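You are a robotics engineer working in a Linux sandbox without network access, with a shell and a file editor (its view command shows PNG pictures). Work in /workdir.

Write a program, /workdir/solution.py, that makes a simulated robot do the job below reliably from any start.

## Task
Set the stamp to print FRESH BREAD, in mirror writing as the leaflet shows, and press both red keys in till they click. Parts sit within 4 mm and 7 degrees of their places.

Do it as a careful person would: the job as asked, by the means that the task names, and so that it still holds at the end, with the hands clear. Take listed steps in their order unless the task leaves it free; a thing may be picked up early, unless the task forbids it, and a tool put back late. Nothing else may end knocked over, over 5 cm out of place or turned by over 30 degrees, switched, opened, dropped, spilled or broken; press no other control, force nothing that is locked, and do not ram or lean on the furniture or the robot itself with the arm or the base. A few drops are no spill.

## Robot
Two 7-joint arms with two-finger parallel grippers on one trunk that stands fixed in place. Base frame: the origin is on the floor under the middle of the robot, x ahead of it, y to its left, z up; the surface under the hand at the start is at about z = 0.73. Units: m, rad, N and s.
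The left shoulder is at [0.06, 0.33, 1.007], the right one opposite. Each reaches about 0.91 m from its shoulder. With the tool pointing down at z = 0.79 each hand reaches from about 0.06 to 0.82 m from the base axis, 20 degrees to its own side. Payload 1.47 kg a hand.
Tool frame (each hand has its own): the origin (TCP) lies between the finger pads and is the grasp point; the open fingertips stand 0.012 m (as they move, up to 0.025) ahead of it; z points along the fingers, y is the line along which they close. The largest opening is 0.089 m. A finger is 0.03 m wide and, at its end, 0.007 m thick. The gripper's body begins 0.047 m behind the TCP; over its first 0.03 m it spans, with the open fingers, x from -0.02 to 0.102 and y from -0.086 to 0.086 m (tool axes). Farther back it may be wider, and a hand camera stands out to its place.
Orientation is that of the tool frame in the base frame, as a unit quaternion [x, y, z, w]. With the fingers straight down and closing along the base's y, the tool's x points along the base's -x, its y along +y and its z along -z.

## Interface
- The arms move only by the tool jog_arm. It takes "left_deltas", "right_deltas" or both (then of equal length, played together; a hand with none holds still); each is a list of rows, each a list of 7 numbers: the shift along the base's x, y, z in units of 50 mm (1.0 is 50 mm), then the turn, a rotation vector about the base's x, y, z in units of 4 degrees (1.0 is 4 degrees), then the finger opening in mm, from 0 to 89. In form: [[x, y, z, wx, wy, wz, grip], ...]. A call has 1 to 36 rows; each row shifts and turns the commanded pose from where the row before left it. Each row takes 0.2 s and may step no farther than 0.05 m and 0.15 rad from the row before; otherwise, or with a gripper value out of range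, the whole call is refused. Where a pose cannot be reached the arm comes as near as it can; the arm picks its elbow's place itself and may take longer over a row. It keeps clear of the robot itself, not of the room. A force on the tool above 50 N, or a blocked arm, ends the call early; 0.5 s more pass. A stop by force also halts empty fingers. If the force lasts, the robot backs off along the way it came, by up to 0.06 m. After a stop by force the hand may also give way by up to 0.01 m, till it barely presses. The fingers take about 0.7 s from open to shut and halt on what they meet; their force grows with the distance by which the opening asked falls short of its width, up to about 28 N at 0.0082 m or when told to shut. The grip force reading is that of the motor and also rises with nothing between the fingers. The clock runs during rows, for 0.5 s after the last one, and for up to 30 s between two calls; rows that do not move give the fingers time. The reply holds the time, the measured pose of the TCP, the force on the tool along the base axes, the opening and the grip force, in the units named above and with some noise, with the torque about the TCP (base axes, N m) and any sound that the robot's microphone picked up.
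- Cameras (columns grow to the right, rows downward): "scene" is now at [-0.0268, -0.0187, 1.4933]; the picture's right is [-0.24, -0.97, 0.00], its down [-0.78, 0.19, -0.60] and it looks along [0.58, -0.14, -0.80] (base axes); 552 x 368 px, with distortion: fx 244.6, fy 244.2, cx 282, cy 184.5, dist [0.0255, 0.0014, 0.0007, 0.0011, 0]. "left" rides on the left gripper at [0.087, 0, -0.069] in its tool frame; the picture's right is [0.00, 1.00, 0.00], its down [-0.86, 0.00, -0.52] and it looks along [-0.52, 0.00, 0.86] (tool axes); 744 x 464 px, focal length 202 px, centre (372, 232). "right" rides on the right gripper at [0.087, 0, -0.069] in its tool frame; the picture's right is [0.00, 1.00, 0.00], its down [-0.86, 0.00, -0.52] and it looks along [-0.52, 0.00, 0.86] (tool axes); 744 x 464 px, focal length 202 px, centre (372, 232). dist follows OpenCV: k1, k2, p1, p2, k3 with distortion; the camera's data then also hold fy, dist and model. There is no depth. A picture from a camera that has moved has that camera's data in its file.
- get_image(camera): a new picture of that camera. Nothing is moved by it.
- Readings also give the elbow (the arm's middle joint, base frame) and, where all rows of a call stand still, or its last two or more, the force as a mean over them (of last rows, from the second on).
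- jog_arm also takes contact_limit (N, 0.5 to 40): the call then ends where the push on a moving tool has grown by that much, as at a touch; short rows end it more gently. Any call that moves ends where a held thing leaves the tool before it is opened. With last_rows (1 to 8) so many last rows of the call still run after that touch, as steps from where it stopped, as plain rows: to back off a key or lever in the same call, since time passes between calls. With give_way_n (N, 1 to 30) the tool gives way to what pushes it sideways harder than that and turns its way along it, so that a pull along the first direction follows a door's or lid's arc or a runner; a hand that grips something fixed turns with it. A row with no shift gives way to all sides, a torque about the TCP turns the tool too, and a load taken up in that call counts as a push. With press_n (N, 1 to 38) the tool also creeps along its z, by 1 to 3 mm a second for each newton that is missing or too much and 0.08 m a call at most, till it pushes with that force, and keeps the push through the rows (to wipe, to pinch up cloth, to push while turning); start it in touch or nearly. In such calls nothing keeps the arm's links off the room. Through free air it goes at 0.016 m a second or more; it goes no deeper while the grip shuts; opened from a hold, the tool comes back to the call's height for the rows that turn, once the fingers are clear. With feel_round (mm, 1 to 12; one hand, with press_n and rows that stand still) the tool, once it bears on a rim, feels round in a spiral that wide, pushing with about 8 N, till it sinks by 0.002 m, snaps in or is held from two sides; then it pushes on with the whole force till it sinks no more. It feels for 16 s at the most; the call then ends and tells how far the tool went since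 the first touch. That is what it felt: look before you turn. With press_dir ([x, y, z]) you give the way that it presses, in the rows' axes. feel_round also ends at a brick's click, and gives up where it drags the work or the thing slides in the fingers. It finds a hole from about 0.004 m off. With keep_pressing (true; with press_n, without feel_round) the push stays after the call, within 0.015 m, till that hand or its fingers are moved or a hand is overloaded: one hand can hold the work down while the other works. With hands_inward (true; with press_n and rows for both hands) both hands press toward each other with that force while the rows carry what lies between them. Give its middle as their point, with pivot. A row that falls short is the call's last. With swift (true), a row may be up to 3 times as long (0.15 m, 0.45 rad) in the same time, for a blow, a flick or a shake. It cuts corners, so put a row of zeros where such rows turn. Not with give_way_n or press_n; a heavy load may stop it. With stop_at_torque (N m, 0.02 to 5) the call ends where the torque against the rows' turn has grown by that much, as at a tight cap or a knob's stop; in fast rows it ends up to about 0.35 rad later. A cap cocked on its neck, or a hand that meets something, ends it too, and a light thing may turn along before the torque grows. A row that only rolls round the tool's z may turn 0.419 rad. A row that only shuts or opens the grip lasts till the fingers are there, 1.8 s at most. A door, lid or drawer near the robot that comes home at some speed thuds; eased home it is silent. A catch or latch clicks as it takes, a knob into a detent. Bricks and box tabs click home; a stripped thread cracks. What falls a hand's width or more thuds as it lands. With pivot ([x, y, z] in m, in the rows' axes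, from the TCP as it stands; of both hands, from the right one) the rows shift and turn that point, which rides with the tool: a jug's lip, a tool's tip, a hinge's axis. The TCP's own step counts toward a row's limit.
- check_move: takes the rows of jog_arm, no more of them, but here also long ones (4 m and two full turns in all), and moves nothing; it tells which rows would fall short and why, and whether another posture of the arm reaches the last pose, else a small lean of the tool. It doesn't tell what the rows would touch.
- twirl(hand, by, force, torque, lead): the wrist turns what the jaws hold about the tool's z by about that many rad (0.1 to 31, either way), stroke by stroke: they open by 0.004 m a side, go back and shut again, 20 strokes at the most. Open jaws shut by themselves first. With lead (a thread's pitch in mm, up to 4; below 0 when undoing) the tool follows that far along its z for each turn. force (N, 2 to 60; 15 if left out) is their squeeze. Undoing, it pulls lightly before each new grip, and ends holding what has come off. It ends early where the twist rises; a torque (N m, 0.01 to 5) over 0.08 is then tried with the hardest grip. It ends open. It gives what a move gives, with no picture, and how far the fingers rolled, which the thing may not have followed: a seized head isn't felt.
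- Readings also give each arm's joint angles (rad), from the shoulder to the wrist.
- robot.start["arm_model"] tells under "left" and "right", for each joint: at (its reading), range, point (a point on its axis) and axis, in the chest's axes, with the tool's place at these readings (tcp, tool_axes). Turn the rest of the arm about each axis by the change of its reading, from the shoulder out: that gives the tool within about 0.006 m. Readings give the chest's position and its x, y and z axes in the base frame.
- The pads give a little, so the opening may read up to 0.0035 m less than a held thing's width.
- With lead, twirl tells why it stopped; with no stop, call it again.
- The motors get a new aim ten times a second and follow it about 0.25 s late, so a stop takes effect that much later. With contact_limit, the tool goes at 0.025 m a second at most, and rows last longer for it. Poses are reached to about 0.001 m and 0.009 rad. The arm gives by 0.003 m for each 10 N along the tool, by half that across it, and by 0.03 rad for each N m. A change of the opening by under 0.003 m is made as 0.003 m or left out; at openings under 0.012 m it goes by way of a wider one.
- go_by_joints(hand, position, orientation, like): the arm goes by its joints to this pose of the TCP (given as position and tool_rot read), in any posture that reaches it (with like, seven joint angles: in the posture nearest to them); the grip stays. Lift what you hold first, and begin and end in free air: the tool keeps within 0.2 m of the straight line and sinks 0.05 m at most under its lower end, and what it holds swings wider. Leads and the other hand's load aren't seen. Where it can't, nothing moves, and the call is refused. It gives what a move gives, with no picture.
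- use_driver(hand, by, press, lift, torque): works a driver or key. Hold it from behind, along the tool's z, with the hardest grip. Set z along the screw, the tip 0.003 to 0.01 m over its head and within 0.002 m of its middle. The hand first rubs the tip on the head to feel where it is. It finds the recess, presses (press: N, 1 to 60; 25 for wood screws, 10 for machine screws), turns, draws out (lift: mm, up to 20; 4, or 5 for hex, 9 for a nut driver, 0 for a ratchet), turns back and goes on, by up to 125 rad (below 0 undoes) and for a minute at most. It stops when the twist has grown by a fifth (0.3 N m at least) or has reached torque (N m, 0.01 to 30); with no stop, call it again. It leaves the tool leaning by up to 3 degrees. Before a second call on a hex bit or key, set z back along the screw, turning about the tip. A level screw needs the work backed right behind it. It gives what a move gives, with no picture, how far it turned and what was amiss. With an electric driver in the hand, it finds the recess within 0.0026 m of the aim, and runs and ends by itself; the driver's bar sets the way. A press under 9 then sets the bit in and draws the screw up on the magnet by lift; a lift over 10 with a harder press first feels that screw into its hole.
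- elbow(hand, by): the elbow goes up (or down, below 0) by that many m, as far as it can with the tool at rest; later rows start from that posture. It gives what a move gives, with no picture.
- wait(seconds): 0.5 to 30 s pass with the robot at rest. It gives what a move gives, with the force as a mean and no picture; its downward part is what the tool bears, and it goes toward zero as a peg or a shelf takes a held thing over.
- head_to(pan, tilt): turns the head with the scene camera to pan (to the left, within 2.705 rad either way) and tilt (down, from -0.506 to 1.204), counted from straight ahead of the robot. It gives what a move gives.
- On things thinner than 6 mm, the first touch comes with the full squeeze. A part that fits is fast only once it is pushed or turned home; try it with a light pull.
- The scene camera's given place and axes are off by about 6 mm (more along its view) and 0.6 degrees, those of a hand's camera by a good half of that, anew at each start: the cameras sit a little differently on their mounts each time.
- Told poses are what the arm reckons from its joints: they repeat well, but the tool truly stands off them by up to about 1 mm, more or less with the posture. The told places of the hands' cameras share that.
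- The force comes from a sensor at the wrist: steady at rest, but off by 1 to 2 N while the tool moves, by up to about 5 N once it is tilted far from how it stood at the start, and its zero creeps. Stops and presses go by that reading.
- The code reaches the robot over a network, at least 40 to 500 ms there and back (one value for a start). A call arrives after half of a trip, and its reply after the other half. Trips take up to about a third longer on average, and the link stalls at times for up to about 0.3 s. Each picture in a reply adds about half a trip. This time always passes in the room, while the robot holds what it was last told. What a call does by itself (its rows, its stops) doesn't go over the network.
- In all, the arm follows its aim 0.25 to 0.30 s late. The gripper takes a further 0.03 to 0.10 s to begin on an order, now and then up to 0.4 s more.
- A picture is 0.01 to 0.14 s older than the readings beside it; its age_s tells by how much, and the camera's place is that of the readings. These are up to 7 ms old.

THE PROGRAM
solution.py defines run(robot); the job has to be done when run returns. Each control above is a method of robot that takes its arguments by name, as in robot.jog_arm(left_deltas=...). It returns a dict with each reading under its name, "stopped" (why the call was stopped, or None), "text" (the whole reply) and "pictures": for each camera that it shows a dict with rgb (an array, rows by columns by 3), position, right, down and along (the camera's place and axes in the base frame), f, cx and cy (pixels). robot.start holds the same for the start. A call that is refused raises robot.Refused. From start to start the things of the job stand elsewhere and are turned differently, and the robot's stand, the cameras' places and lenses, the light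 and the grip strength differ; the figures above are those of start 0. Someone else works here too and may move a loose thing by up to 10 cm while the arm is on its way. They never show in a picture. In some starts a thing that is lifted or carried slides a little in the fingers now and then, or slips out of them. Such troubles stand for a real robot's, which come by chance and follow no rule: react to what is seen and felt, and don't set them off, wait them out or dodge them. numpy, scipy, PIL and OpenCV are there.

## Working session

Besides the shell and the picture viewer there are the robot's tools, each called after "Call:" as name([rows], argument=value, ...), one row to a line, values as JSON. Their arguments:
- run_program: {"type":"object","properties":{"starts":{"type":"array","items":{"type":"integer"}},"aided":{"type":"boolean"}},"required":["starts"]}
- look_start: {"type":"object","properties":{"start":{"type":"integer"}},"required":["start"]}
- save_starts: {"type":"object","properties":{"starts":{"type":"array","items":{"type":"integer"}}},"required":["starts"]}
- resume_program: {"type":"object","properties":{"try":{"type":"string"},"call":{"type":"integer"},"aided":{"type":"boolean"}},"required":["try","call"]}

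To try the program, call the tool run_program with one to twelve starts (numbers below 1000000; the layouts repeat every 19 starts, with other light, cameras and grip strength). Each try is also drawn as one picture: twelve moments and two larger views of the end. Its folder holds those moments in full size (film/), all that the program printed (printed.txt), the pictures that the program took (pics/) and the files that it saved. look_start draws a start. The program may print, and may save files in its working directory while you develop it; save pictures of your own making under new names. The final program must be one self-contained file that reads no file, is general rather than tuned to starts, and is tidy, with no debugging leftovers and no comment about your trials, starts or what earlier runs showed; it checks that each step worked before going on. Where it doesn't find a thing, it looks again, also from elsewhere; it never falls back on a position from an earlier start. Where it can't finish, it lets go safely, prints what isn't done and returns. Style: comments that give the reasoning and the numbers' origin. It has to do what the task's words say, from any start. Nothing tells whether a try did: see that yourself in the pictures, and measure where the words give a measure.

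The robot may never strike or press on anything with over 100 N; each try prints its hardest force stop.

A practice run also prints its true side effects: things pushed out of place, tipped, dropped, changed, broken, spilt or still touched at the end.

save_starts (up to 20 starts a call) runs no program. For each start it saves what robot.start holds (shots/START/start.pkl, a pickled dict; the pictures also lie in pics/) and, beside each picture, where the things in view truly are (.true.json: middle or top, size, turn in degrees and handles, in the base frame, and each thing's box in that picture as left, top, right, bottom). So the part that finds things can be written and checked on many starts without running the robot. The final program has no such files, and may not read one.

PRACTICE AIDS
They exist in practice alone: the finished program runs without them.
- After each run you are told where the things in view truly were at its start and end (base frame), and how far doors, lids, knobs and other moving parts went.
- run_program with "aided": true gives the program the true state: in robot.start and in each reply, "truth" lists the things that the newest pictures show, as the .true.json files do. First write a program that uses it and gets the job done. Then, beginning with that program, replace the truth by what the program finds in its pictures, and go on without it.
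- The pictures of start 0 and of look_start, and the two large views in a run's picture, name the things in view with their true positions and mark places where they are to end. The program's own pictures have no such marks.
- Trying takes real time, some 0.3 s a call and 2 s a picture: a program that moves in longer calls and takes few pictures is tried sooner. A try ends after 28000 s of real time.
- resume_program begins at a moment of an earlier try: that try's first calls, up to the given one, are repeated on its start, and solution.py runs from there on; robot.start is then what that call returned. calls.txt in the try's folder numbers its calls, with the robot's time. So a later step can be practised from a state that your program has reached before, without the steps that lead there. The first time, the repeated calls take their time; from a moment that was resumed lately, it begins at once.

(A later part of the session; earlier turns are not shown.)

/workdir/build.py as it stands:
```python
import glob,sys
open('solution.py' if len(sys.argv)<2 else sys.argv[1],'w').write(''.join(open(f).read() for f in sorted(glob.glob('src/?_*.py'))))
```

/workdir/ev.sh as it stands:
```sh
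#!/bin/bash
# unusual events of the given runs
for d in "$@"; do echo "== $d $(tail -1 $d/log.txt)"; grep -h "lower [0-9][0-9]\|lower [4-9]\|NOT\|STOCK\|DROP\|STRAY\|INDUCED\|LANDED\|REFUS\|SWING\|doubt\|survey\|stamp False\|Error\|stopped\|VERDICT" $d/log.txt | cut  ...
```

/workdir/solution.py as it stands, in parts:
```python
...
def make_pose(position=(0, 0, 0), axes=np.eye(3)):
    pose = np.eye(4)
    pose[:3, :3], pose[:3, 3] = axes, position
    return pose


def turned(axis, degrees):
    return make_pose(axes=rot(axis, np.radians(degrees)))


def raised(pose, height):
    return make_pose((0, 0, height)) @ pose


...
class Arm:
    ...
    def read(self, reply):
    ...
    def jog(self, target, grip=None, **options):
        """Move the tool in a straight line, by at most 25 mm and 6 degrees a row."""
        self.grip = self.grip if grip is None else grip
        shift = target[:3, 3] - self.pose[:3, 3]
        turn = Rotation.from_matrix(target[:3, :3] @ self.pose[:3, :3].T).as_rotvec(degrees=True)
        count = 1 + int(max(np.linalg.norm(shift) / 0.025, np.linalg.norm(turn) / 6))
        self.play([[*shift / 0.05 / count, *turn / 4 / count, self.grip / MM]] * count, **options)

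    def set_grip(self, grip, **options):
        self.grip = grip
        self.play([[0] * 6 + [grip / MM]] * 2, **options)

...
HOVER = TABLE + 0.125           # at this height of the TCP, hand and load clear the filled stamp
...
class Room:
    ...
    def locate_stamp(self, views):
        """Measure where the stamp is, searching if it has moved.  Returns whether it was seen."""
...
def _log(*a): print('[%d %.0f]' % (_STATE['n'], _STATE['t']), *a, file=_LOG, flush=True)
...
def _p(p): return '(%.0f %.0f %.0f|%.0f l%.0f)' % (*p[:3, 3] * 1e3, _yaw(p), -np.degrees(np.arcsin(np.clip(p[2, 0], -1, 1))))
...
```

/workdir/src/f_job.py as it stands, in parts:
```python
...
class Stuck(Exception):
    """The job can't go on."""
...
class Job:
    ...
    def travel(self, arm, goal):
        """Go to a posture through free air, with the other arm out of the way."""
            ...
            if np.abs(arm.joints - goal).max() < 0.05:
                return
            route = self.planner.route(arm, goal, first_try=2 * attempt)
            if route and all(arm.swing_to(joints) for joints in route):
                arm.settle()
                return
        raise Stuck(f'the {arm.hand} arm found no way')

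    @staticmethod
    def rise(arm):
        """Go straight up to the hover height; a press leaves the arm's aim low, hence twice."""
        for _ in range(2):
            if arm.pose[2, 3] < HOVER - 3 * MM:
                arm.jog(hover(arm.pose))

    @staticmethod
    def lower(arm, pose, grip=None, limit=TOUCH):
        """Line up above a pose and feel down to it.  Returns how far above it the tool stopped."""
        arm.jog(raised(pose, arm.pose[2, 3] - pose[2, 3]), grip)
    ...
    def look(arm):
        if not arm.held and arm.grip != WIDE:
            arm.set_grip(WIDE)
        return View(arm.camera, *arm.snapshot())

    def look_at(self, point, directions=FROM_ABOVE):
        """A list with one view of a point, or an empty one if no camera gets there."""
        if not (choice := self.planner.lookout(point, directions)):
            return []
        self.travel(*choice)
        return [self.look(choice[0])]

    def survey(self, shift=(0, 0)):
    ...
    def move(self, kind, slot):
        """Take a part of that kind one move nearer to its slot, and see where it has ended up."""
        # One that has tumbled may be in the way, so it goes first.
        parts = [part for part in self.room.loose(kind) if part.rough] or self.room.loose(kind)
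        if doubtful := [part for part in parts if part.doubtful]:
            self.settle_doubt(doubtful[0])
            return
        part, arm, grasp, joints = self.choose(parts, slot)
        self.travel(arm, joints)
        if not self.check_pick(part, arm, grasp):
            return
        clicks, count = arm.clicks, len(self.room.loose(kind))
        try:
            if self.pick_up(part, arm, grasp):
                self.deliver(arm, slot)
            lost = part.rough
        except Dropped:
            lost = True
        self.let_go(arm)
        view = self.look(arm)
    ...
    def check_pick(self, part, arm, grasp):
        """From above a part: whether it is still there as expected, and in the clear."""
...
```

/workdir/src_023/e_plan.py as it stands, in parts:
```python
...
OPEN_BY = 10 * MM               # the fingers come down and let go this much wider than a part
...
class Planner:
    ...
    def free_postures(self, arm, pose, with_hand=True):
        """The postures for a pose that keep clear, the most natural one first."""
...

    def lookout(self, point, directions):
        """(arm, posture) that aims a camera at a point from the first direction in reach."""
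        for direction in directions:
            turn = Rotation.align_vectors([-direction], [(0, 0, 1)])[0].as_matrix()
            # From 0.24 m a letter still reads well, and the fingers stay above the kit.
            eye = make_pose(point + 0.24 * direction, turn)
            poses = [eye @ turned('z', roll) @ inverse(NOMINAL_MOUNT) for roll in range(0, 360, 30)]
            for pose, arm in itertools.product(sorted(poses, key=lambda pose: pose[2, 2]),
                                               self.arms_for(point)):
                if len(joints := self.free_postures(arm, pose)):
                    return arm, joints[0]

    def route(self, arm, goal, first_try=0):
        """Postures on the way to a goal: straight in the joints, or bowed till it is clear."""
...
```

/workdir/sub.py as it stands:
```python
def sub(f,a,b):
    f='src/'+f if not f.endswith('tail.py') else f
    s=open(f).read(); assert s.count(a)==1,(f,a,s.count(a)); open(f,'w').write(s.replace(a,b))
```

```bash
cd /workdir && python3 - <<'E'
from sub import sub
sub('f_job.py',"""    @staticmethod
    def rise(arm):
""","""    def go_above(self, arm, joints, pose):
        \"\"\"Travel to the posture above a pose.  If there is no way, it isn't planned again.\"\"\"
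        with contextlib.suppress(Stuck):
            self.travel(arm, joints)
            return True
        self.planner.failed.append((arm, pose))
        return False

    @staticmethod
    def rise(arm):
""")
sub('f_job.py',"""        if not (choice := self.planner.lookout(point, directions)):
            return []
        self.travel(*choice)
        return [self.look(choice[0])]
""","""        for arm, joints in itertools.islice(self.planner.lookouts(point, directions), 3):
            with contextlib.suppress(Stuck):
                self.travel(arm, joints)
                return [self.look(arm)]
        return []
""")
sub('e_plan.py',"""    def lookout(self, point, directions):
        \"\"\"(arm, posture) that aims a camera at a point from the first direction in reach.\"\"\"
""","""    def lookouts(self, point, directions):
        \"\"\"For each direction in reach, (arm, posture) that aims a camera at a point from there.\"\"\"
""")
sub('e_plan.py',"""                if len(joints := self.free_postures(arm, pose)):
                    return arm, joints[0]
""","""                if len(joints := self.free_postures(arm, pose)):
                    yield arm, joints[0]
                    break
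""")
sub('f_job.py',"""        self.travel(arm, joints)
        if not self.check_pick(part, arm, grasp):
            return
""","""        if not (self.go_above(arm, joints, part.pose @ grasp)
                and self.check_pick(part, arm, grasp)):
            return
""")
sub('f_job.py',"""            self.travel(arm, joints)
            view = self.look(arm)
            if is_slot""","""            if not self.go_above(arm, joints, rest @ arm.grasp):
                continue
            view = self.look(arm)
            if is_slot""")
sub('f_job.py',"""        self.travel(arm, joints)
        seen = self.room.locate_stamp([self.look(arm)])
""","""        if not self.go_above(arm, joints, key.pose @ touch):
            return
        seen = self.room.locate_stamp([self.look(arm)])
""")
E
cat > induce3.py <<'E'

# ======== a block that has bounced far (development only) ========
_ins = Job.insert
_spots = {'H': (0.497, -0.46), 'S': (0.55, 0.46), 'E': (0.80, -0.40)}
def _insert(job, arm, slot):
    part = arm.held
    if part.kind == 'F': raise Stuck('test over')
    if part.kind not in _spots: return _ins(job, arm, slot)
    x, y = _spots.pop(part.kind); here = arm.joints.copy()
    limit = dict(job.room.side_limit); job.room.side_limit = {1: .65, -1: .65}
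    for shrink in (1, .9, .8, .7, .5):
        Q = [q for yaw in range(0, 360, 30) for lean in (0, 30, -30) for q in job.planner.free_postures(arm, make_pose((x, y * shrink, HOVER + .02)) @ turned('z', yaw) @ turned('y', 180 - lean))[:1]]
        if Q: break
    if Q:
        job.travel(arm, min(Q, key=lambda q: np.abs(q - arm.joints).sum()))
        arm.jog(raised(arm.pose, -0.085))
    _log('INDUCED far', _p(arm.pose))
    arm.held = None; arm.set_grip(arm.hold + OPEN_BY); job.rise(arm); job.travel(arm, here)
    job.room.side_limit = limit
    part.pose = job.room.stamp @ slot
    raise Dropped
Job.insert = _insert
E
./mk.sh && awk 'length>100' src/*.py; cat induce3.py >> solution.py && python3 -c "import ast;ast.parse(open('solution.py').read())"
```

```text
(no output)
```

Call:
run_program(starts=[53,54], aided=true)

```text
start 53: the program ran to its end; ended at 748 s after 477 calls; force stops 0; side effects: none; picture: runs/025_start53/film.png
truly, at the start (base frame, m): word stamp middle [0.685, -0.118, 0.749], turned 157.0 degrees; letter h block middle [0.54, -0.202, 0.744], turned 14.0 degrees; letter s block middle [0.574, 0.162, 0.744], turned -46.0 degrees; letter e block middle [0.853, -0.304, 0.744], turned -9.0 degrees; letter r block middle [0.707, 0.143, 0.744], turned 142.0 degrees; letter f block middle [0.552, -0.005, 0.744], turned 22.0 degrees; letter d block middle [0.439, -0.157, 0.744], turned 13.0 degrees; letter a block middle [0.543, -0.129, 0.744], turned -22.0 degrees; letter e block middle [0.524, 0.053, 0.744], turned 46.0 degrees; letter r block middle [0.582, 0.058, 0.744], turned 78.0 degrees; letter b block middle [0.442, 0.031, 0.744], turned -39.0 degrees; red lock key middle [0.479, -0.313, 0.738], turned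 -61.0 degrees; red lock key middle [0.675, 0.068, 0.738], turned -175.0 degrees; letter n block middle [0.555, -0.252, 0.744], turned -1.0 degrees; letter p block middle [0.555, 0.234, 0.744], turned -84.0 degrees
truly, at the end (base frame, m): word stamp middle [0.686, -0.118, 0.749], turned 157.0 degrees; letter h block middle [0.728, -0.164, 0.77], turned 157.0 degrees; letter s block middle [0.706, -0.154, 0.77], turned 157.0 degrees; letter e block middle [0.853, -0.304, 0.744], turned -9.0 degrees; letter r block middle [0.707, 0.143, 0.744], turned 142.0 degrees; letter f block middle [0.639, -0.126, 0.77], turned 157.0 degrees; letter d block middle [0.439, -0.157, 0.744], turned 13.0 degrees; letter a block middle [0.543, -0.129, 0.744], turned -22.0 degrees; letter e block middle [0.684, -0.145, 0.77], turned 157.0 degrees; letter r block middle [0.661, -0.136, 0.77], turned 157.0 degrees; letter b block middle [0.442, 0.031, 0.744], turned -39.0 degrees; red lock key middle [0.479, -0.313, 0.738], turned -61.0 degrees; red lock key middle [0.675, 0.068, 0.738], turned -175.0 degrees; letter n block middle [0.555, -0.252, 0.744], turned -1.0 degrees; letter p block middle [0.555, 0.235, 0.744], turned -84.0 degrees; brass bearing middle [0.545, -0.545, 0.742], turned -85.0 degrees
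Stopped: test over.  Not done: the F of FRESH, the key of FRESH, the D of BREAD, the A of BREAD, the E of BREAD, the R of BREAD, the B of BREAD, the key of BREAD.

start 54: the program ran to its end; ended at 632 s after 312 calls; force stops 0; side effects: none; picture: runs/025_start54/film.png
truly, at the start (base frame, m): word stamp middle [0.528, 0.003, 0.749], turned 22.0 degrees; letter h block middle [0.738, 0.158, 0.744], turned 81.0 degrees; letter s block middle [0.603, 0.24, 0.744], turned -146.0 degrees; letter e block middle [0.456, -0.275, 0.744], turned 154.0 degrees; letter r block middle [0.748, 0.071, 0.744], turned 7.0 degrees; letter f block middle [0.494, 0.433, 0.744], turned -109.0 degrees; letter d block middle [0.718, -0.258, 0.744], turned -113.0 degrees; letter a block middle [0.616, 0.129, 0.744], turned -123.0 degrees; letter e block middle [0.474, 0.328, 0.744], turned -90.0 degrees; letter r block middle [0.792, 0.273, 0.744], turned 171.0 degrees; letter b block middle [0.684, -0.173, 0.744], turned 113.0 degrees; red lock key middle [0.467, 0.158, 0.738], turned -50.0 degrees; red lock key middle [0.717, 0.285, 0.738], turned 127.0 degrees; letter n block middle [0.555, -0.152, 0.744], turned -1.0 degrees; letter p block middle [0.555, 0.334, 0.744], turned -84.0 degrees; brass bearing middle [0.545, -0.445, 0.742], turned -85.0 degrees
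truly, at the end (base frame, m): word stamp middle [0.527, 0.002, 0.749], turned 22.0 degrees; letter h block middle [0.464, 0.006, 0.77], turned 22.0 degrees; letter s block middle [0.487, 0.014, 0.77], turned 22.0 degrees; letter e block middle [0.815, -0.425, 0.744], turned 6.0 degrees; letter r block middle [0.531, 0.032, 0.77], turned 22.0 degrees; letter f block middle [0.554, 0.041, 0.77], turned 22.0 degrees; letter d block middle [0.718, -0.258, 0.744], turned -113.0 degrees; letter a block middle [0.616, 0.129, 0.744], turned -123.0 degrees; letter e block middle [0.509, 0.023, 0.77], turned 22.0 degrees; letter r block middle [0.792, 0.273, 0.744], turned 171.0 degrees; letter b block middle [0.684, -0.173, 0.744], turned 113.0 degrees; red lock key middle [0.467, 0.158, 0.738], turned -50.0 degrees; red lock key middle [0.717, 0.285, 0.738], turned 127.0 degrees; letter p block middle [0.555, 0.334, 0.744], turned -84.0 degrees; brass bearing middle [0.545, -0.445, 0.742], turned -85.0 degrees; brass bearing middle [0.545, -0.51, 0.742], turned -95.0 degrees
Stopped: test over.  Not done: the F of FRESH, the key of FRESH, the D of BREAD, the A of BREAD, the E of BREAD, the R of BREAD, the B of BREAD, the key of BREAD.
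```

```bash
cd /workdir && W=170 ./ev.sh runs/025_* | grep -v VERDICT
```

```text
== runs/025_start53 [477 748] end cpu 47 real 301
[34 48] survey ABDEEFHNPRRSkk? (685 -118 730|157 l-0) [np.True_, np.True_]
[48 76] INDUCED far (497 -460 790|120 l-30)
[54 82]   NOT SITTING H 0.003 true-est [127.3 315.5 -27.5] yaw -99 tilt 90
[67 101]   STRAY 4 529 {'centre': [0.486, -0.404, 0.742], 'yaw': -104.0, 'tilt': 90, 'foot_top_z': [0.73, 0.754]}
[96 142] survey ABDEEFNPRRSkk? (685 -118 730|157 l-0) [np.True_, np.True_]
[112 165]   STRAY 4 883 [('H', '(486 -405 742|0 l90)', 'up', array([-1.,  0.,  0.]), '', array([ 68. , 343.7,  12. ]), 'true-est [0.  0.6 1.3] yaw 104 tilt 90')]
[149 227]   STRAY 5 955 [('H', '(481 -59 742|0 l90)', 'up', array([-1.,  0.,  0.]), '', array([212.,  27.,  12.]), 'true-est [0.  0.  1.8] yaw -180 tilt 90')]
[171 267]   STOCK gone [] new ['H(480 -59 743|90 l-0)']
[208 321] INDUCED far (552 231 793|30 l-30)
[214 329]   NOT SITTING S 0.003 true-est [ 278.8 -337.7  -27.5] yaw -4 tilt 90
[230 353]   STRAY 5 159 {'centre': [0.581, 0.265, 0.742], 'yaw': 161.0, 'tilt': 90, 'foot_top_z': [0.73, 0.754]}
[259 394] survey ABDEEFNPRRkk? (685 -119 730|157 l-0) [np.True_, np.True_]
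[281 431]   STRAY 5 897 [('S', '(579 265 743|-27 l-0)', 'up', array([ 0.,  0., -1.]), '', array([ 248.8, -310.2,   13.5]), 'true-est [ 1.5 -1.3  1.5] yaw 172 tilt 90')]
[319 494]   STRAY 5 940 [('S', '(483 141 745|179 l-0)', 'up', array([ 0., -1.,  0.]), '', array([ 288.1, -159.2,   15. ]), 'true-est [-0.3  0.   1.4] yaw -2 tilt 90')]
[336 524]   STOCK gone [] new ['S(480 140 743|91 l-0)']
[352 554]    go_by_joints stopped (right hand): the held thing left the tool; the commanded pose is now the measured one ['heard: thud']
[352 554]   DROPPED S (506 120 830|95 l0) in stamp frame [ 257.6 -149.8   99.8]
[355 556]   STOCK gone [] new ['S(495 139 743|84 l-0)']
[386 603] INDUCED far (800 -399 791|-30 l-30)
[392 612]   NOT SITTING E 0.003 true-est [-217.2   80.2  -25.5] yaw 166 tilt 0
[416 649]   STOCK gone [] new ['E(816 -414 743|151 l-0)']
[416 649]   STRAY 5 487 {'centre': [0.853, -0.304, 0.744], 'yaw': -9.0, 'tilt': 0, 'foot_top_z': [0.73, 0.757]}
[472 741]   lower 26.1 [0.4 0.1] F [-0.4 -0.5  1.5]
== runs/025_start54 [312 631] end cpu 23 real 219
[35 66] survey ABDEEFHNPRRSkk (527 2 730|22 l-0) [np.True_, np.True_]
[53 106] INDUCED far (498 -230 790|-90 l-30)
[59 116]   NOT SITTING H 0.003 true-est [ -68.  -258.7  -25.5] yaw -70 tilt 0
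[75 147]   STOCK gone [] new ['H(498 -262 743|-88 l-0)']
[75 147]   STRAY 5 -5 {'centre': [0.498, -0.26, 0.744], 'yaw': 92.0, 'tilt': 0, 'foot_top_z': [0.73, 0.757]}
[135 280] INDUCED far (550 460 790|-120 l0)
[141 289]   NOT SITTING S 0.003 true-est [222.  386.  -25.5] yaw -40 tilt 0
[157 320]   STRAY 5 17 {'centre': [0.548, 0.455, 0.744], 'yaw': 62.0, 'tilt': 0, 'foot_top_z': [0.73, 0.757]}
[186 373]   STOCK gone [] new ['S(548 455 743|62 l-0)']
[186 373] survey ABDEEFNPRRSkk (526 2 730|22 l-0) [np.True_, np.True_]
[227 458] INDUCED far (800 -400 792|150 l30)
[233 467]   NOT SITTING E 0.003 true-est [ 81.3 295.7 -25.5] yaw 112 tilt 0
[253 508]   STRAY 5 10 {'centre': [0.474, 0.328, 0.744], 'yaw': -90.0, 'tilt': 0, 'foot_top_z': [0.73, 0.757]}
[307 622]   lower 25.7 [ 0.2 -0.1] F [0.6 0.2 0.1]
```

```bash
cd /workdir && python3 build.py && python3 -c "import solution" && awk 'length>100' solution.py; grep -n -i "development\|_log\|truth\|open(\|pickle" solution.py; md5sum solution.py; tail -12 solution.py
```

```text
3fe51f628d82d1c1242e967bfff19b4c  solution.py
                self.travel(arm, PARK)


def run(robot):
    job = Job(robot)
    try:
        job.run()
    except (Stuck, robot.Refused) as reason:
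        left = ', '.join(f'the {kind} of {word}' for word, kind, _ in job.open_steps())
        print(f'Stopped: {reason}.  Not done: {left or "the last check"}.')
    finally:
        job.withdraw()
```

Call:
run_program(starts=[207,208,209,210,211,212,213,214,215,216,217,218], aided=false)

```text
start 207: the program ran to its end; ended at 786 s after 409 calls; force stops 0; side effects: none; picture: runs/026_start207/film.png
truly, at the start (base frame, m): word stamp middle [0.578, 0.121, 0.749], turned -91.0 degrees; letter h block middle [0.721, 0.113, 0.744], turned 40.0 degrees; letter s block middle [0.435, 0.19, 0.744], turned 69.0 degrees; letter e block middle [0.539, -0.199, 0.744], turned -109.0 degrees; letter r block middle [0.458, 0.079, 0.744], turned 144.0 degrees; letter f block middle [0.729, 0.381, 0.744], turned 174.0 degrees; letter d block middle [0.621, -0.09, 0.744], turned -108.0 degrees; letter a block middle [0.764, 0.234, 0.744], turned -103.0 degrees; letter e block middle [0.656, 0.423, 0.744], turned -123.0 degrees; letter r block middle [0.341, 0.201, 0.744], turned 50.0 degrees; letter b block middle [0.683, -0.162, 0.744], turned 171.0 degrees; red lock key middle [0.601, 0.299, 0.738], turned 88.0 degrees; red lock key middle [0.672, 0.252, 0.738], turned -153.0 degrees; letter n block middle [0.555, -0.052, 0.744], turned -1.0 degrees; letter p block middle [0.555, 0.434, 0.744], turned -84.0 degrees; brass bearing middle [0.545, -0.345, 0.742], turned -85.0 degrees
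truly, at the end (base frame, m): word stamp middle [0.578, 0.124, 0.749], turned -91.0 degrees; letter h block middle [0.605, 0.18, 0.77], turned -91.0 degrees; letter s block middle [0.605, 0.156, 0.77], turned -91.0 degrees; letter e block middle [0.552, 0.133, 0.77], turned -91.0 degrees; letter r block middle [0.604, 0.108, 0.77], turned -91.0 degrees; letter f block middle [0.604, 0.084, 0.77], turned -91.0 degrees; letter d block middle [0.553, 0.181, 0.77], turned -91.0 degrees; letter a block middle [0.553, 0.157, 0.77], turned -91.0 degrees; letter e block middle [0.604, 0.132, 0.77], turned -91.0 degrees; letter r block middle [0.552, 0.109, 0.77], turned -91.0 degrees; letter b block middle [0.552, 0.085, 0.77], turned -91.0 degrees; red lock key middle [0.551, 0.064, 0.768], turned -90.0 degrees; red lock key middle [0.603, 0.063, 0.768], turned -91.0 degrees; brass bearing middle [0.545, -0.345, 0.742], turned -85.0 degrees; brass bearing middle [0.545, -0.41, 0.742], turned -95.0 degrees; letter p block middle [0.555, 0.434, 0.744], turned -84.0 degrees

start 208: the program ran to its end; ended at 632 s after 413 calls; force stops 0; side effects: none; picture: runs/026_start208/film.png
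truly, at the start (base frame, m): word stamp middle [0.553, -0.027, 0.749], turned -8.0 degrees; letter h block middle [0.759, -0.005, 0.744], turned 167.0 degrees; letter s block middle [0.82, -0.078, 0.744], turned 117.0 degrees; letter e block middle [0.555, -0.335, 0.744], turned -150.0 degrees; letter r block middle [0.655, 0.107, 0.744], turned -80.0 degrees; letter f block middle [0.663, 0.188, 0.744], turned -68.0 degrees; letter d block middle [0.727, -0.382, 0.744], turned -108.0 degrees; letter a block middle [0.416, -0.269, 0.744], turned 46.0 degrees; letter e block middle [0.727, 0.07, 0.744], turned 85.0 degrees; letter r block middle [0.727, 0.258, 0.744], turned 177.0 degrees; letter b block middle [0.703, -0.271, 0.744], turned -163.0 degrees; red lock key middle [0.568, -0.162, 0.738], turned 155.0 degrees; red lock key middle [0.523, 0.103, 0.738], turned 96.0 degrees; letter n block middle [0.605, -0.252, 0.744], turned -1.0 degrees; brass bearing middle [0.595, -0.545, 0.742], turned -85.0 degrees; blue bearing middle [0.67, -0.545, 0.747], turned -94.0 degrees
truly, at the end (base frame, m): word stamp middle [0.55, -0.026, 0.749], turned -8.0 degrees; letter h block middle [0.497, 0.007, 0.77], turned -8.0 degrees; letter s block middle [0.521, 0.004, 0.77], turned -8.0 degrees; letter e block middle [0.538, -0.05, 0.77], turned -8.0 degrees; letter r block middle [0.569, -0.002, 0.77], turned -8.0 degrees; letter f block middle [0.592, -0.005, 0.77], turned -8.0 degrees; letter d block middle [0.49, -0.044, 0.77], turned -8.0 degrees; letter a block middle [0.514, -0.047, 0.77], turned -8.0 degrees; letter e block middle [0.545, 0.001, 0.77], turned -8.0 degrees; letter r block middle [0.562, -0.054, 0.77], turned -8.0 degrees; letter b block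 middle [0.586, -0.056, 0.77], turned -8.0 degrees; red lock key middle [0.613, -0.008, 0.768], turned -8.0 degrees; red lock key middle [0.607, -0.06, 0.768], turned 173.0 degrees; letter n block middle [0.605, -0.252, 0.744], turned -1.0 degrees; letter p block middle [0.605, 0.234, 0.744], turned -84.0 degrees; brass bearing middle [0.595, -0.545, 0.742], turned -85.0 degrees

start 209: the program ran to its end; ended at 620 s after 382 calls; force stops 0; side effects: none; picture: runs/026_start209/film.png
truly, at the start (base frame, m): word stamp middle [0.609, -0.062, 0.749], turned -87.0 degrees; letter h block middle [0.692, -0.378, 0.744], turned 71.0 degrees; letter s block middle [0.668, -0.225, 0.744], turned 133.0 degrees; letter e block middle [0.63, -0.398, 0.744], turned 166.0 degrees; letter r block middle [0.506, -0.048, 0.744], turned -49.0 degrees; letter f block middle [0.735, 0.129, 0.744], turned -127.0 degrees; letter d block middle [0.587, -0.235, 0.744], turned -158.0 degrees; letter a block middle [0.589, -0.471, 0.744], turned -41.0 degrees; letter e block middle [0.718, -0.004, 0.744], turned -158.0 degrees; letter r block middle [0.4, 0.009, 0.744], turned 153.0 degrees; letter b block middle [0.73, -0.055, 0.744], turned 71.0 degrees; red lock key middle [0.407, -0.333, 0.738], turned 175.0 degrees; red lock key middle [0.544, 0.076, 0.738], turned -150.0 degrees; letter n block middle [0.555, -0.302, 0.744], turned -1.0 degrees; letter p block middle [0.555, 0.184, 0.744], turned -84.0 degrees; brass bearing middle [0.545, -0.595, 0.742], turned -85.0 degrees
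truly, at the end (base frame, m): word stamp middle [0.609, -0.059, 0.749], turned -87.0 degrees; letter h block middle [0.633, -0.002, 0.77], turned -87.0 degrees; letter s block middle [0.634, -0.026, 0.77], turned -87.0 degrees; letter e block middle [0.583, -0.052, 0.77], turned -87.0 degrees; letter r block middle [0.636, -0.074, 0.77], turned -87.0 degrees; letter f block middle [0.637, -0.098, 0.77], turned -87.0 degrees; letter d block middle [0.581, -0.004, 0.77], turned -87.0 degrees; letter a block middle [0.582, -0.028, 0.77], turned -87.0 degrees; letter e block middle [0.635, -0.05, 0.77], turned -87.0 degrees; letter r block middle [0.584, -0.076, 0.77], turned -87.0 degrees; letter b block middle [0.585, -0.1, 0.77], turned -87.0 degrees; red lock key middle [0.586, -0.121, 0.768], turned -87.0 degrees; red lock key middle [0.638, -0.119, 0.768], turned -86.0 degrees; letter n block middle [0.555, -0.302, 0.744], turned -1.0 degrees; letter p block middle [0.555, 0.184, 0.744], turned -84.0 degrees; brass bearing middle [0.545, -0.595, 0.742], turned -85.0 degrees

start 210: the program ran to its end; ended at 1134 s after 635 calls; force stops 0; side effects: none; picture: runs/026_start210/film.png
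truly, at the start (base frame, m): word stamp middle [0.573, 0.201, 0.749], turned -18.0 degrees; letter h block middle [0.48, -0.26, 0.744], turned 78.0 degrees; letter s block middle [0.773, 0.167, 0.744], turned 63.0 degrees; letter e block middle [0.477, -0.096, 0.744], turned 92.0 degrees; letter r block middle [0.737, 0.32, 0.744], turned 36.0 degrees; letter f block middle [0.779, 0.229, 0.744], turned -116.0 degrees; letter d block middle [0.669, -0.242, 0.744], turned -95.0 degrees; letter a block middle [0.833, 0.071, 0.744], turned -175.0 degrees; letter e block middle [0.725, 0.233, 0.744], turned 21.0 degrees; letter r block middle [0.628, 0.404, 0.744], turned 53.0 degrees; letter b block middle [0.731, -0.137, 0.744], turned 56.0 degrees; red lock key middle [0.772, -0.278, 0.738], turned 65.0 degrees; red lock key middle [0.642, 0.047, 0.738], turned 127.0 degrees; letter n block middle [0.655, -0.152, 0.744], turned -1.0 degrees; letter p block middle [0.655, 0.334, 0.744], turned -84.0 degrees
truly, at the end (base frame, m): word stamp middle [0.495, 0.257, 0.749], turned -21.0 degrees; letter h block middle [0.451, 0.301, 0.77], turned -21.0 degrees; letter s block middle [0.474, 0.293, 0.77], turned -21.0 degrees; letter e block middle [0.477, 0.236, 0.77], turned -21.0 degrees; letter r block middle [0.5, 0.227, 0.77], turned -21.0 degrees; letter f block middle [0.541, 0.267, 0.77], turned -21.0 degrees; letter d block middle [0.432, 0.252, 0.77], turned -21.0 degrees; letter a block middle [0.455, 0.244, 0.77], turned -21.0 degrees; letter e block middle [0.496, 0.284, 0.77], turned -21.0 degrees; letter r block middle [0.519, 0.276, 0.77], turned -21.0 degrees; letter b block middle [0.522, 0.219, 0.77], turned -21.0 degrees; red lock key middle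 [0.542, 0.211, 0.768], turned -21.0 degrees; red lock key middle [0.561, 0.26, 0.768], turned -21.0 degrees; letter p block middle [0.655, 0.334, 0.744], turned -84.0 degrees; brass bearing middle [0.645, -0.445, 0.742], turned -85.0 degrees; brass bearing middle [0.645, -0.51, 0.742], turned -95.0 degrees

start 211: the program ran to its end; ended at 601 s after 397 calls; force stops 0; side effects: none; picture: runs/026_start211/film.png
truly, at the start (base frame, m): word stamp middle [0.692, -0.117, 0.749], turned -160.0 degrees; letter h block middle [0.556, -0.039, 0.744], turned -111.0 degrees; letter s block middle [0.571, 0.078, 0.744], turned -143.0 degrees; letter e block middle [0.761, -0.287, 0.744], turned 104.0 degrees; letter r block middle [0.767, 0.113, 0.744], turned -119.0 degrees; letter f block middle [0.736, 0.013, 0.744], turned 54.0 degrees; letter d block middle [0.486, 0.088, 0.744], turned 148.0 degrees; letter a block middle [0.574, -0.351, 0.744], turned -179.0 degrees; letter e block middle [0.607, 0.22, 0.744], turned 90.0 degrees; letter r block middle [0.646, 0.078, 0.744], turned -171.0 degrees; letter b block middle [0.476, -0.037, 0.744], turned -28.0 degrees; red lock key middle [0.557, -0.124, 0.738], turned -5.0 degrees; red lock key middle [0.708, 0.184, 0.738], turned 129.0 degrees; letter p block middle [0.555, 0.234, 0.744], turned -84.0 degrees; letter n block middle [0.555, -0.252, 0.744], turned -1.0 degrees
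truly, at the end (base frame, m): word stamp middle [0.694, -0.117, 0.749], turned -159.0 degrees; letter h block middle [0.756, -0.121, 0.77], turned -159.0 degrees; letter s block middle [0.734, -0.13, 0.77], turned -159.0 degrees; letter e block middle [0.712, -0.138, 0.77], turned -159.0 degrees; letter r block middle [0.671, -0.098, 0.77], turned -159.0 degrees; letter f block middle [0.667, -0.155, 0.77], turned -159.0 degrees; letter d block middle [0.738, -0.073, 0.77], turned -159.0 degrees; letter a block middle [0.716, -0.081, 0.77], turned -159.0 degrees; letter e block middle [0.693, -0.089, 0.77], turned -159.0 degrees; letter r block middle [0.689, -0.147, 0.77], turned -159.0 degrees; letter b block middle [0.649, -0.106, 0.77], turned -159.0 degrees; red lock key middle [0.647, -0.162, 0.768], turned -159.0 degrees; red lock key middle [0.628, -0.114, 0.768], turned -159.0 degrees; letter n block middle [0.555, -0.252, 0.744], turned -1.0 degrees; letter p block middle [0.555, 0.234, 0.744], turned -84.0 degrees; brass bearing middle [0.545, -0.545, 0.742], turned -85.0 degrees

start 212: the program ran to its end; ended at 612 s after 383 calls; force stops 0; side effects: none; picture: runs/026_start212/film.png
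truly, at the start (base frame, m): word stamp middle [0.596, 0.064, 0.749], turned -86.0 degrees; letter h block middle [0.466, 0.136, 0.744], turned 30.0 degrees; letter s block middle [0.616, 0.193, 0.744], turned -166.0 degrees; letter e block middle [0.588, -0.057, 0.744], turned -128.0 degrees; letter r block middle [0.489, -0.079, 0.744], turned -22.0 degrees; letter f block middle [0.494, 0.423, 0.744], turned -130.0 degrees; letter d block middle [0.731, -0.191, 0.744], turned -53.0 degrees; letter a block middle [0.456, -0.156, 0.744], turned -23.0 degrees; letter e block middle [0.645, 0.309, 0.744], turned -92.0 degrees; letter r block middle [0.71, 0.143, 0.744], turned 119.0 degrees; letter b block middle [0.697, 0.269, 0.744], turned -92.0 degrees; red lock key middle [0.443, -0.007, 0.738], turned -169.0 degrees; red lock key middle [0.723, -0.009, 0.738], turned -129.0 degrees; letter n block middle [0.555, -0.152, 0.744], turned -1.0 degrees; letter p block middle [0.555, 0.334, 0.744], turned -84.0 degrees; brass bearing middle [0.545, -0.445, 0.742], turned -85.0 degrees
truly, at the end (base frame, m): word stamp middle [0.596, 0.066, 0.749], turned -85.0 degrees; letter h block middle [0.617, 0.125, 0.77], turned -85.0 degrees; letter s block middle [0.619, 0.101, 0.77], turned -85.0 degrees; letter e block middle [0.621, 0.077, 0.77], turned -85.0 degrees; letter r block middle [0.571, 0.049, 0.77], turned -85.0 degrees; letter f block middle [0.625, 0.029, 0.77], turned -85.0 degrees; letter d block middle [0.565, 0.121, 0.77], turned -85.0 degrees; letter a block middle [0.567, 0.097, 0.77], turned -85.0 degrees; letter e block middle [0.569, 0.073, 0.77], turned -85.0 degrees; letter r block middle [0.623, 0.053, 0.77], turned -85.0 degrees;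 letter b block middle [0.574, 0.025, 0.77], turned -85.0 degrees; red lock key middle [0.575, 0.004, 0.768], turned -85.0 degrees; red lock key middle [0.627, 0.008, 0.768], turned -85.0 degrees; letter p block middle [0.555, 0.334, 0.744], turned -84.0 degrees; brass bearing middle [0.545, -0.445, 0.742], turned -85.0 degrees; brass bearing middle [0.545, -0.51, 0.742], turned -95.0 degrees

start 213: the program ran to its end; ended at 731 s after 436 calls; force stops 0; side effects: none; picture: runs/026_start213/film.png
truly, at the start (base frame, m): word stamp middle [0.623, 0.025, 0.749], turned -24.0 degrees; letter h block middle [0.756, 0.199, 0.744], turned 172.0 degrees; letter s block middle [0.734, 0.368, 0.744], turned -3.0 degrees; letter e block middle [0.798, -0.137, 0.744], turned 178.0 degrees; letter r block middle [0.702, 0.27, 0.744], turned -62.0 degrees; letter f block middle [0.664, 0.381, 0.744], turned 97.0 degrees; letter d block middle [0.656, -0.11, 0.744], turned -44.0 degrees; letter a block middle [0.732, -0.134, 0.744], turned 42.0 degrees; letter e block middle [0.555, 0.193, 0.744], turned -121.0 degrees; letter r block middle [0.436, 0.217, 0.744], turned 95.0 degrees; letter b block middle [0.594, -0.262, 0.744], turned 155.0 degrees; red lock key middle [0.817, -0.25, 0.738], turned 59.0 degrees; red lock key middle [0.677, 0.215, 0.738], turned -141.0 degrees; letter n block middle [0.605, -0.152, 0.744], turned -1.0 degrees; brass bearing middle [0.595, -0.445, 0.742], turned -85.0 degrees; blue bearing middle [0.67, -0.445, 0.747], turned -94.0 degrees
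truly, at the end (base frame, m): word stamp middle [0.619, 0.026, 0.749], turned -23.0 degrees; letter h block middle [0.577, 0.072, 0.77], turned -23.0 degrees; letter s block middle [0.6, 0.063, 0.77], turned -23.0 degrees; letter e block middle [0.601, 0.006, 0.77], turned -23.0 degrees; letter r block middle [0.644, 0.043, 0.77], turned -23.0 degrees; letter f block middle [0.666, 0.034, 0.77], turned -23.0 degrees; letter d block middle [0.557, 0.024, 0.77], turned -23.0 degrees; letter a block middle [0.579, 0.015, 0.77], turned -23.0 degrees; letter e block middle [0.622, 0.053, 0.77], turned -23.0 degrees; letter r block middle [0.623, -0.004, 0.77], turned -23.0 degrees; letter b block middle [0.645, -0.014, 0.77], turned -24.0 degrees; red lock key middle [0.665, -0.022, 0.768], turned -23.0 degrees; red lock key middle [0.685, 0.026, 0.768], turned -23.0 degrees; letter p block middle [0.605, 0.334, 0.744], turned -84.0 degrees; brass bearing middle [0.595, -0.445, 0.742], turned -85.0 degrees; brass bearing middle [0.595, -0.51, 0.742], turned -95.0 degrees

start 214: the program ran to its end; ended at 664 s after 389 calls; force stops 0; side effects: none; picture: runs/026_start214/film.png
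truly, at the start (base frame, m): word stamp middle [0.573, -0.001, 0.749], turned -38.0 degrees; letter h block middle [0.758, 0.007, 0.744], turned -115.0 degrees; letter s block middle [0.646, 0.352, 0.744], turned -141.0 degrees; letter e block middle [0.689, -0.191, 0.744], turned 121.0 degrees; letter r block middle [0.813, -0.001, 0.744], turned 25.0 degrees; letter f block middle [0.641, 0.173, 0.744], turned 87.0 degrees; letter d block middle [0.533, 0.139, 0.744], turned -134.0 degrees; letter a block middle [0.518, -0.139, 0.744], turned -15.0 degrees; letter e block middle [0.726, 0.163, 0.744], turned -153.0 degrees; letter r block middle [0.743, 0.24, 0.744], turned 53.0 degrees; letter b block middle [0.729, -0.343, 0.744], turned 154.0 degrees; red lock key middle [0.76, -0.181, 0.738], turned -72.0 degrees; red lock key middle [0.742, -0.128, 0.738], turned 62.0 degrees; letter p block middle [0.605, 0.284, 0.744], turned -84.0 degrees; letter n block middle [0.605, -0.202, 0.744], turned -1.0 degrees
truly, at the end (base frame, m): word stamp middle [0.571, 0.001, 0.749], turned -38.0 degrees; letter h block middle [0.543, 0.056, 0.77], turned -38.0 degrees; letter s block middle [0.561, 0.041, 0.77], turned -38.0 degrees; letter e block middle [0.58, 0.027, 0.77], turned -38.0 degrees; letter r block middle [0.568, -0.029, 0.77], turned -38.0 degrees; letter f block middle [0.619, -0.003, 0.77], turned -38.0 degrees; letter d block middle [0.511, 0.015, 0.77], turned -38.0 degrees; letter a block middle [0.53, 0.0, 0.77], turned -38.0 degrees; letter e block middle [0.548, -0.015, 0.77], turned -38.0 degrees; letter r block middle [0.6, 0.012, 0.77], turned -38.0 degrees; letter b block middle [0.587, -0.044, 0.77], turned -38.0 degrees; red lock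 key middle [0.604, -0.057, 0.768], turned -38.0 degrees; red lock key middle [0.635, -0.015, 0.768], turned -37.0 degrees; letter p block middle [0.605, 0.284, 0.744], turned -84.0 degrees; letter n block middle [0.605, -0.202, 0.744], turned -1.0 degrees; brass bearing middle [0.595, -0.495, 0.742], turned -85.0 degrees

start 215: the program ran to its end; ended at 579 s after 379 calls; force stops 0; side effects: none; picture: runs/026_start215/film.png
truly, at the start (base frame, m): word stamp middle [0.591, -0.085, 0.749], turned -17.0 degrees; letter h block middle [0.544, -0.297, 0.744], turned -106.0 degrees; letter s block middle [0.537, 0.268, 0.744], turned 77.0 degrees; letter e block middle [0.618, -0.195, 0.744], turned -109.0 degrees; letter r block middle [0.394, 0.07, 0.744], turned -147.0 degrees; letter f block middle [0.754, -0.074, 0.744], turned 14.0 degrees; letter d block middle [0.733, -0.342, 0.744], turned 74.0 degrees; letter a block middle [0.833, -0.189, 0.744], turned 4.0 degrees; letter e block middle [0.637, 0.102, 0.744], turned -153.0 degrees; letter r block middle [0.68, 0.219, 0.744], turned -53.0 degrees; letter b block middle [0.773, -0.006, 0.744], turned -160.0 degrees; red lock key middle [0.683, -0.197, 0.738], turned -173.0 degrees; red lock key middle [0.491, 0.062, 0.738], turned -141.0 degrees; letter n block middle [0.605, -0.302, 0.744], turned -1.0 degrees; letter p block middle [0.605, 0.184, 0.744], turned -84.0 degrees; brass bearing middle [0.595, -0.595, 0.742], turned -85.0 degrees
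truly, at the end (base frame, m): word stamp middle [0.589, -0.083, 0.749], turned -16.0 degrees; letter h block middle [0.542, -0.042, 0.77], turned -16.0 degrees; letter s block middle [0.565, -0.049, 0.77], turned -16.0 degrees; letter e block middle [0.588, -0.056, 0.77], turned -16.0 degrees; letter r block middle [0.611, -0.063, 0.77], turned -16.0 degrees; letter f block middle [0.635, -0.069, 0.77], turned -16.0 degrees; letter d block middle [0.528, -0.092, 0.77], turned -16.0 degrees; letter a block middle [0.551, -0.099, 0.77], turned -16.0 degrees; letter e block middle [0.574, -0.106, 0.77], turned -16.0 degrees; letter r block middle [0.597, -0.112, 0.77], turned -16.0 degrees; letter b block middle [0.62, -0.119, 0.77], turned -16.0 degrees; red lock key middle [0.64, -0.125, 0.768], turned -16.0 degrees; red lock key middle [0.655, -0.075, 0.768], turned -16.0 degrees; letter n block middle [0.605, -0.302, 0.744], turned -1.0 degrees; letter p block middle [0.605, 0.184, 0.744], turned -84.0 degrees

start 216: the program ran to its end; ended at 674 s after 416 calls; force stops 0; side effects: none; picture: runs/026_start216/film.png
truly, at the start (base frame, m): word stamp middle [0.612, -0.029, 0.749], turned -95.0 degrees; letter h block middle [0.741, -0.146, 0.744], turned -132.0 degrees; letter s block middle [0.631, 0.163, 0.744], turned 78.0 degrees; letter e block middle [0.72, -0.269, 0.744], turned 83.0 degrees; letter r block middle [0.512, -0.123, 0.744], turned 43.0 degrees; letter f block middle [0.484, 0.098, 0.744], turned -176.0 degrees; letter d block middle [0.488, -0.033, 0.744], turned 144.0 degrees; letter a block middle [0.775, -0.064, 0.744], turned 33.0 degrees; letter e block middle [0.72, -0.021, 0.744], turned 92.0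 degrees; letter r block middle [0.522, 0.157, 0.744], turned 61.0 degrees; letter b block middle [0.604, -0.157, 0.744], turned -158.0 degrees; red lock key middle [0.758, 0.181, 0.738], turned 124.0 degrees; red lock key middle [0.714, 0.076, 0.738], turned 39.0 degrees; letter n block middle [0.555, -0.202, 0.744], turned -1.0 degrees; letter p block middle [0.555, 0.284, 0.744], turned -84.0 degrees
truly, at the end (base frame, m): word stamp middle [0.612, -0.028, 0.749], turned -95.0 degrees; letter h block middle [0.643, 0.027, 0.77], turned -95.0 degrees; letter s block middle [0.642, 0.003, 0.77], turned -95.0 degrees; letter e block middle [0.587, -0.017, 0.77], turned -95.0 degrees; letter r block middle [0.637, -0.045, 0.77], turned -95.0 degrees; letter f block middle [0.635, -0.069, 0.77], turned -95.0 degrees; letter d block middle [0.592, 0.031, 0.77], turned -95.0 degrees; letter a block middle [0.589, 0.007, 0.77], turned -95.0 degrees; letter e block middle [0.639, -0.021, 0.77], turned -95.0 degrees; letter r block middle [0.585, -0.041, 0.77], turned -95.0 degrees; letter b block middle [0.583, -0.065, 0.77], turned -95.0 degrees; red lock key middle [0.581, -0.086, 0.768], turned -95.0 degrees; red lock key middle [0.633, -0.09, 0.768], turned -94.0 degrees; letter p block middle [0.555, 0.284, 0.744], turned -84.0 degrees; letter n block middle [0.555, -0.202, 0.744], turned -1.0 degrees; brass bearing middle [0.545, -0.495, 0.742], turned -85.0 degrees

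start 217: the program ran to its end; ended at 615 s after 378 calls; force stops 0; side effects: none; picture: runs/026_start217/film.png
truly, at the start (base frame, m): word stamp middle [0.494, 0.071, 0.749], turned 123.0 degrees; letter h block middle [0.661, -0.18, 0.744], turned 144.0 degrees; letter s block middle [0.79, 0.006, 0.744], turned 156.0 degrees; letter e block middle [0.616, -0.111, 0.744], turned -11.0 degrees; letter r block middle [0.75, 0.271, 0.744], turned 140.0 degrees; letter f block middle [0.636, -0.026, 0.744], turned 27.0 degrees; letter d block middle [0.696, -0.304, 0.744], turned -143.0 degrees; letter a block middle [0.805, -0.167, 0.744], turned -141.0 degrees; letter e block middle [0.547, -0.25, 0.744], turned -84.0 degrees; letter r block middle [0.731, 0.075, 0.744], turned 148.0 degrees; letter b block middle [0.753, -0.084, 0.744], turned 141.0 degrees; red lock key middle [0.551, -0.09, 0.738], turned 123.0 degrees; red lock key middle [0.71, 0.151, 0.738], turned 129.0 degrees; letter p block middle [0.605, 0.234, 0.744], turned -84.0 degrees; letter n block middle [0.605, -0.252, 0.744], turned -1.0 degrees
truly, at the end (base frame, m): word stamp middle [0.496, 0.068, 0.749], turned 123.0 degrees; letter h block middle [0.506, 0.006, 0.77], turned 123.0 degrees; letter s block middle [0.493, 0.026, 0.77], turned 123.0 degrees; letter e block middle [0.479, 0.046, 0.77], turned 123.0 degrees; letter r block middle [0.51, 0.095, 0.77], turned 123.0 degrees; letter f block middle [0.453, 0.087, 0.77], turned 123.0 degrees; letter d block middle [0.549, 0.034, 0.77], turned 123.0 degrees; letter a block middle [0.536, 0.054, 0.77], turned 123.0 degrees; letter e block middle [0.523, 0.074, 0.77], turned 123.0 degrees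; letter r block middle [0.466, 0.066, 0.77], turned 123.0 degrees; letter b block middle [0.496, 0.115, 0.77], turned 123.0 degrees; red lock key middle [0.441, 0.104, 0.768], turned 123.0 degrees; red lock key middle [0.485, 0.133, 0.768], turned 124.0 degrees; letter n block middle [0.605, -0.252, 0.744], turned -1.0 degrees; letter p block middle [0.605, 0.234, 0.744], turned -84.0 degrees; brass bearing middle [0.595, -0.545, 0.742], turned -85.0 degrees

start 218: the program ran to its end; ended at 609 s after 359 calls; force stops 0; side effects: none; picture: runs/026_start218/film.png
truly, at the start (base frame, m): word stamp middle [0.61, 0.061, 0.749], turned 91.0 degrees; letter h block middle [0.41, -0.137, 0.744], turned 0.0 degrees; letter s block middle [0.584, 0.253, 0.744], turned 6.0 degrees; letter e block middle [0.433, 0.032, 0.744], turned 128.0 degrees; letter r block middle [0.488, -0.06, 0.744], turned -69.0 degrees; letter f block middle [0.629, 0.37, 0.744], turned -127.0 degrees; letter d block middle [0.709, -0.163, 0.744], turned 82.0 degrees; letter a block middle [0.648, -0.126, 0.744], turned -167.0 degrees; letter e block middle [0.529, 0.215, 0.744], turned -47.0 degrees; letter r block middle [0.684, 0.192, 0.744], turned 108.0 degrees; letter b block middle [0.46, -0.218, 0.744], turned 17.0 degrees; red lock key middle [0.648, -0.206, 0.738], turned -19.0 degrees; red lock key middle [0.751, 0.058, 0.738], turned -6.0 degrees; letter n block middle [0.555, -0.152, 0.744], turned -1.0 degrees; letter p block middle [0.555, 0.334, 0.744], turned -84.0 degrees
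truly, at the end (base frame, m): word stamp middle [0.61, 0.059, 0.749], turned 91.0 degrees; letter h block middle [0.585, 0.002, 0.77], turned 90.0 degrees; letter s block middle [0.585, 0.026, 0.77], turned 90.0 degrees; letter e block middle [0.636, 0.05, 0.77], turned 91.0 degrees; letter r block middle [0.637, 0.074, 0.77], turned 91.0 degrees; letter f block middle [0.584, 0.098, 0.77], turned 90.0 degrees; letter d block middle [0.637, 0.002, 0.77], turned 91.0 degrees; letter a block middle [0.636, 0.026, 0.77], turned 91.0 degrees; letter e block middle [0.585, 0.05, 0.77], turned 90.0 degrees; letter r block middle [0.584, 0.074, 0.77], turned 90.0 degrees; letter b block middle [0.636, 0.098, 0.77], turned 91.0 degrees; red lock key middle [0.584, 0.119, 0.768], turned 90.0 degrees; red lock key middle [0.636, 0.119, 0.768], turned 91.0 degrees; letter p block middle [0.555, 0.334, 0.744], turned -84.0 degrees; brass bearing middle [0.545, -0.445, 0.742], turned -85.0 degrees; letter n block middle [0.555, -0.152, 0.744], turned -1.0 degrees
```

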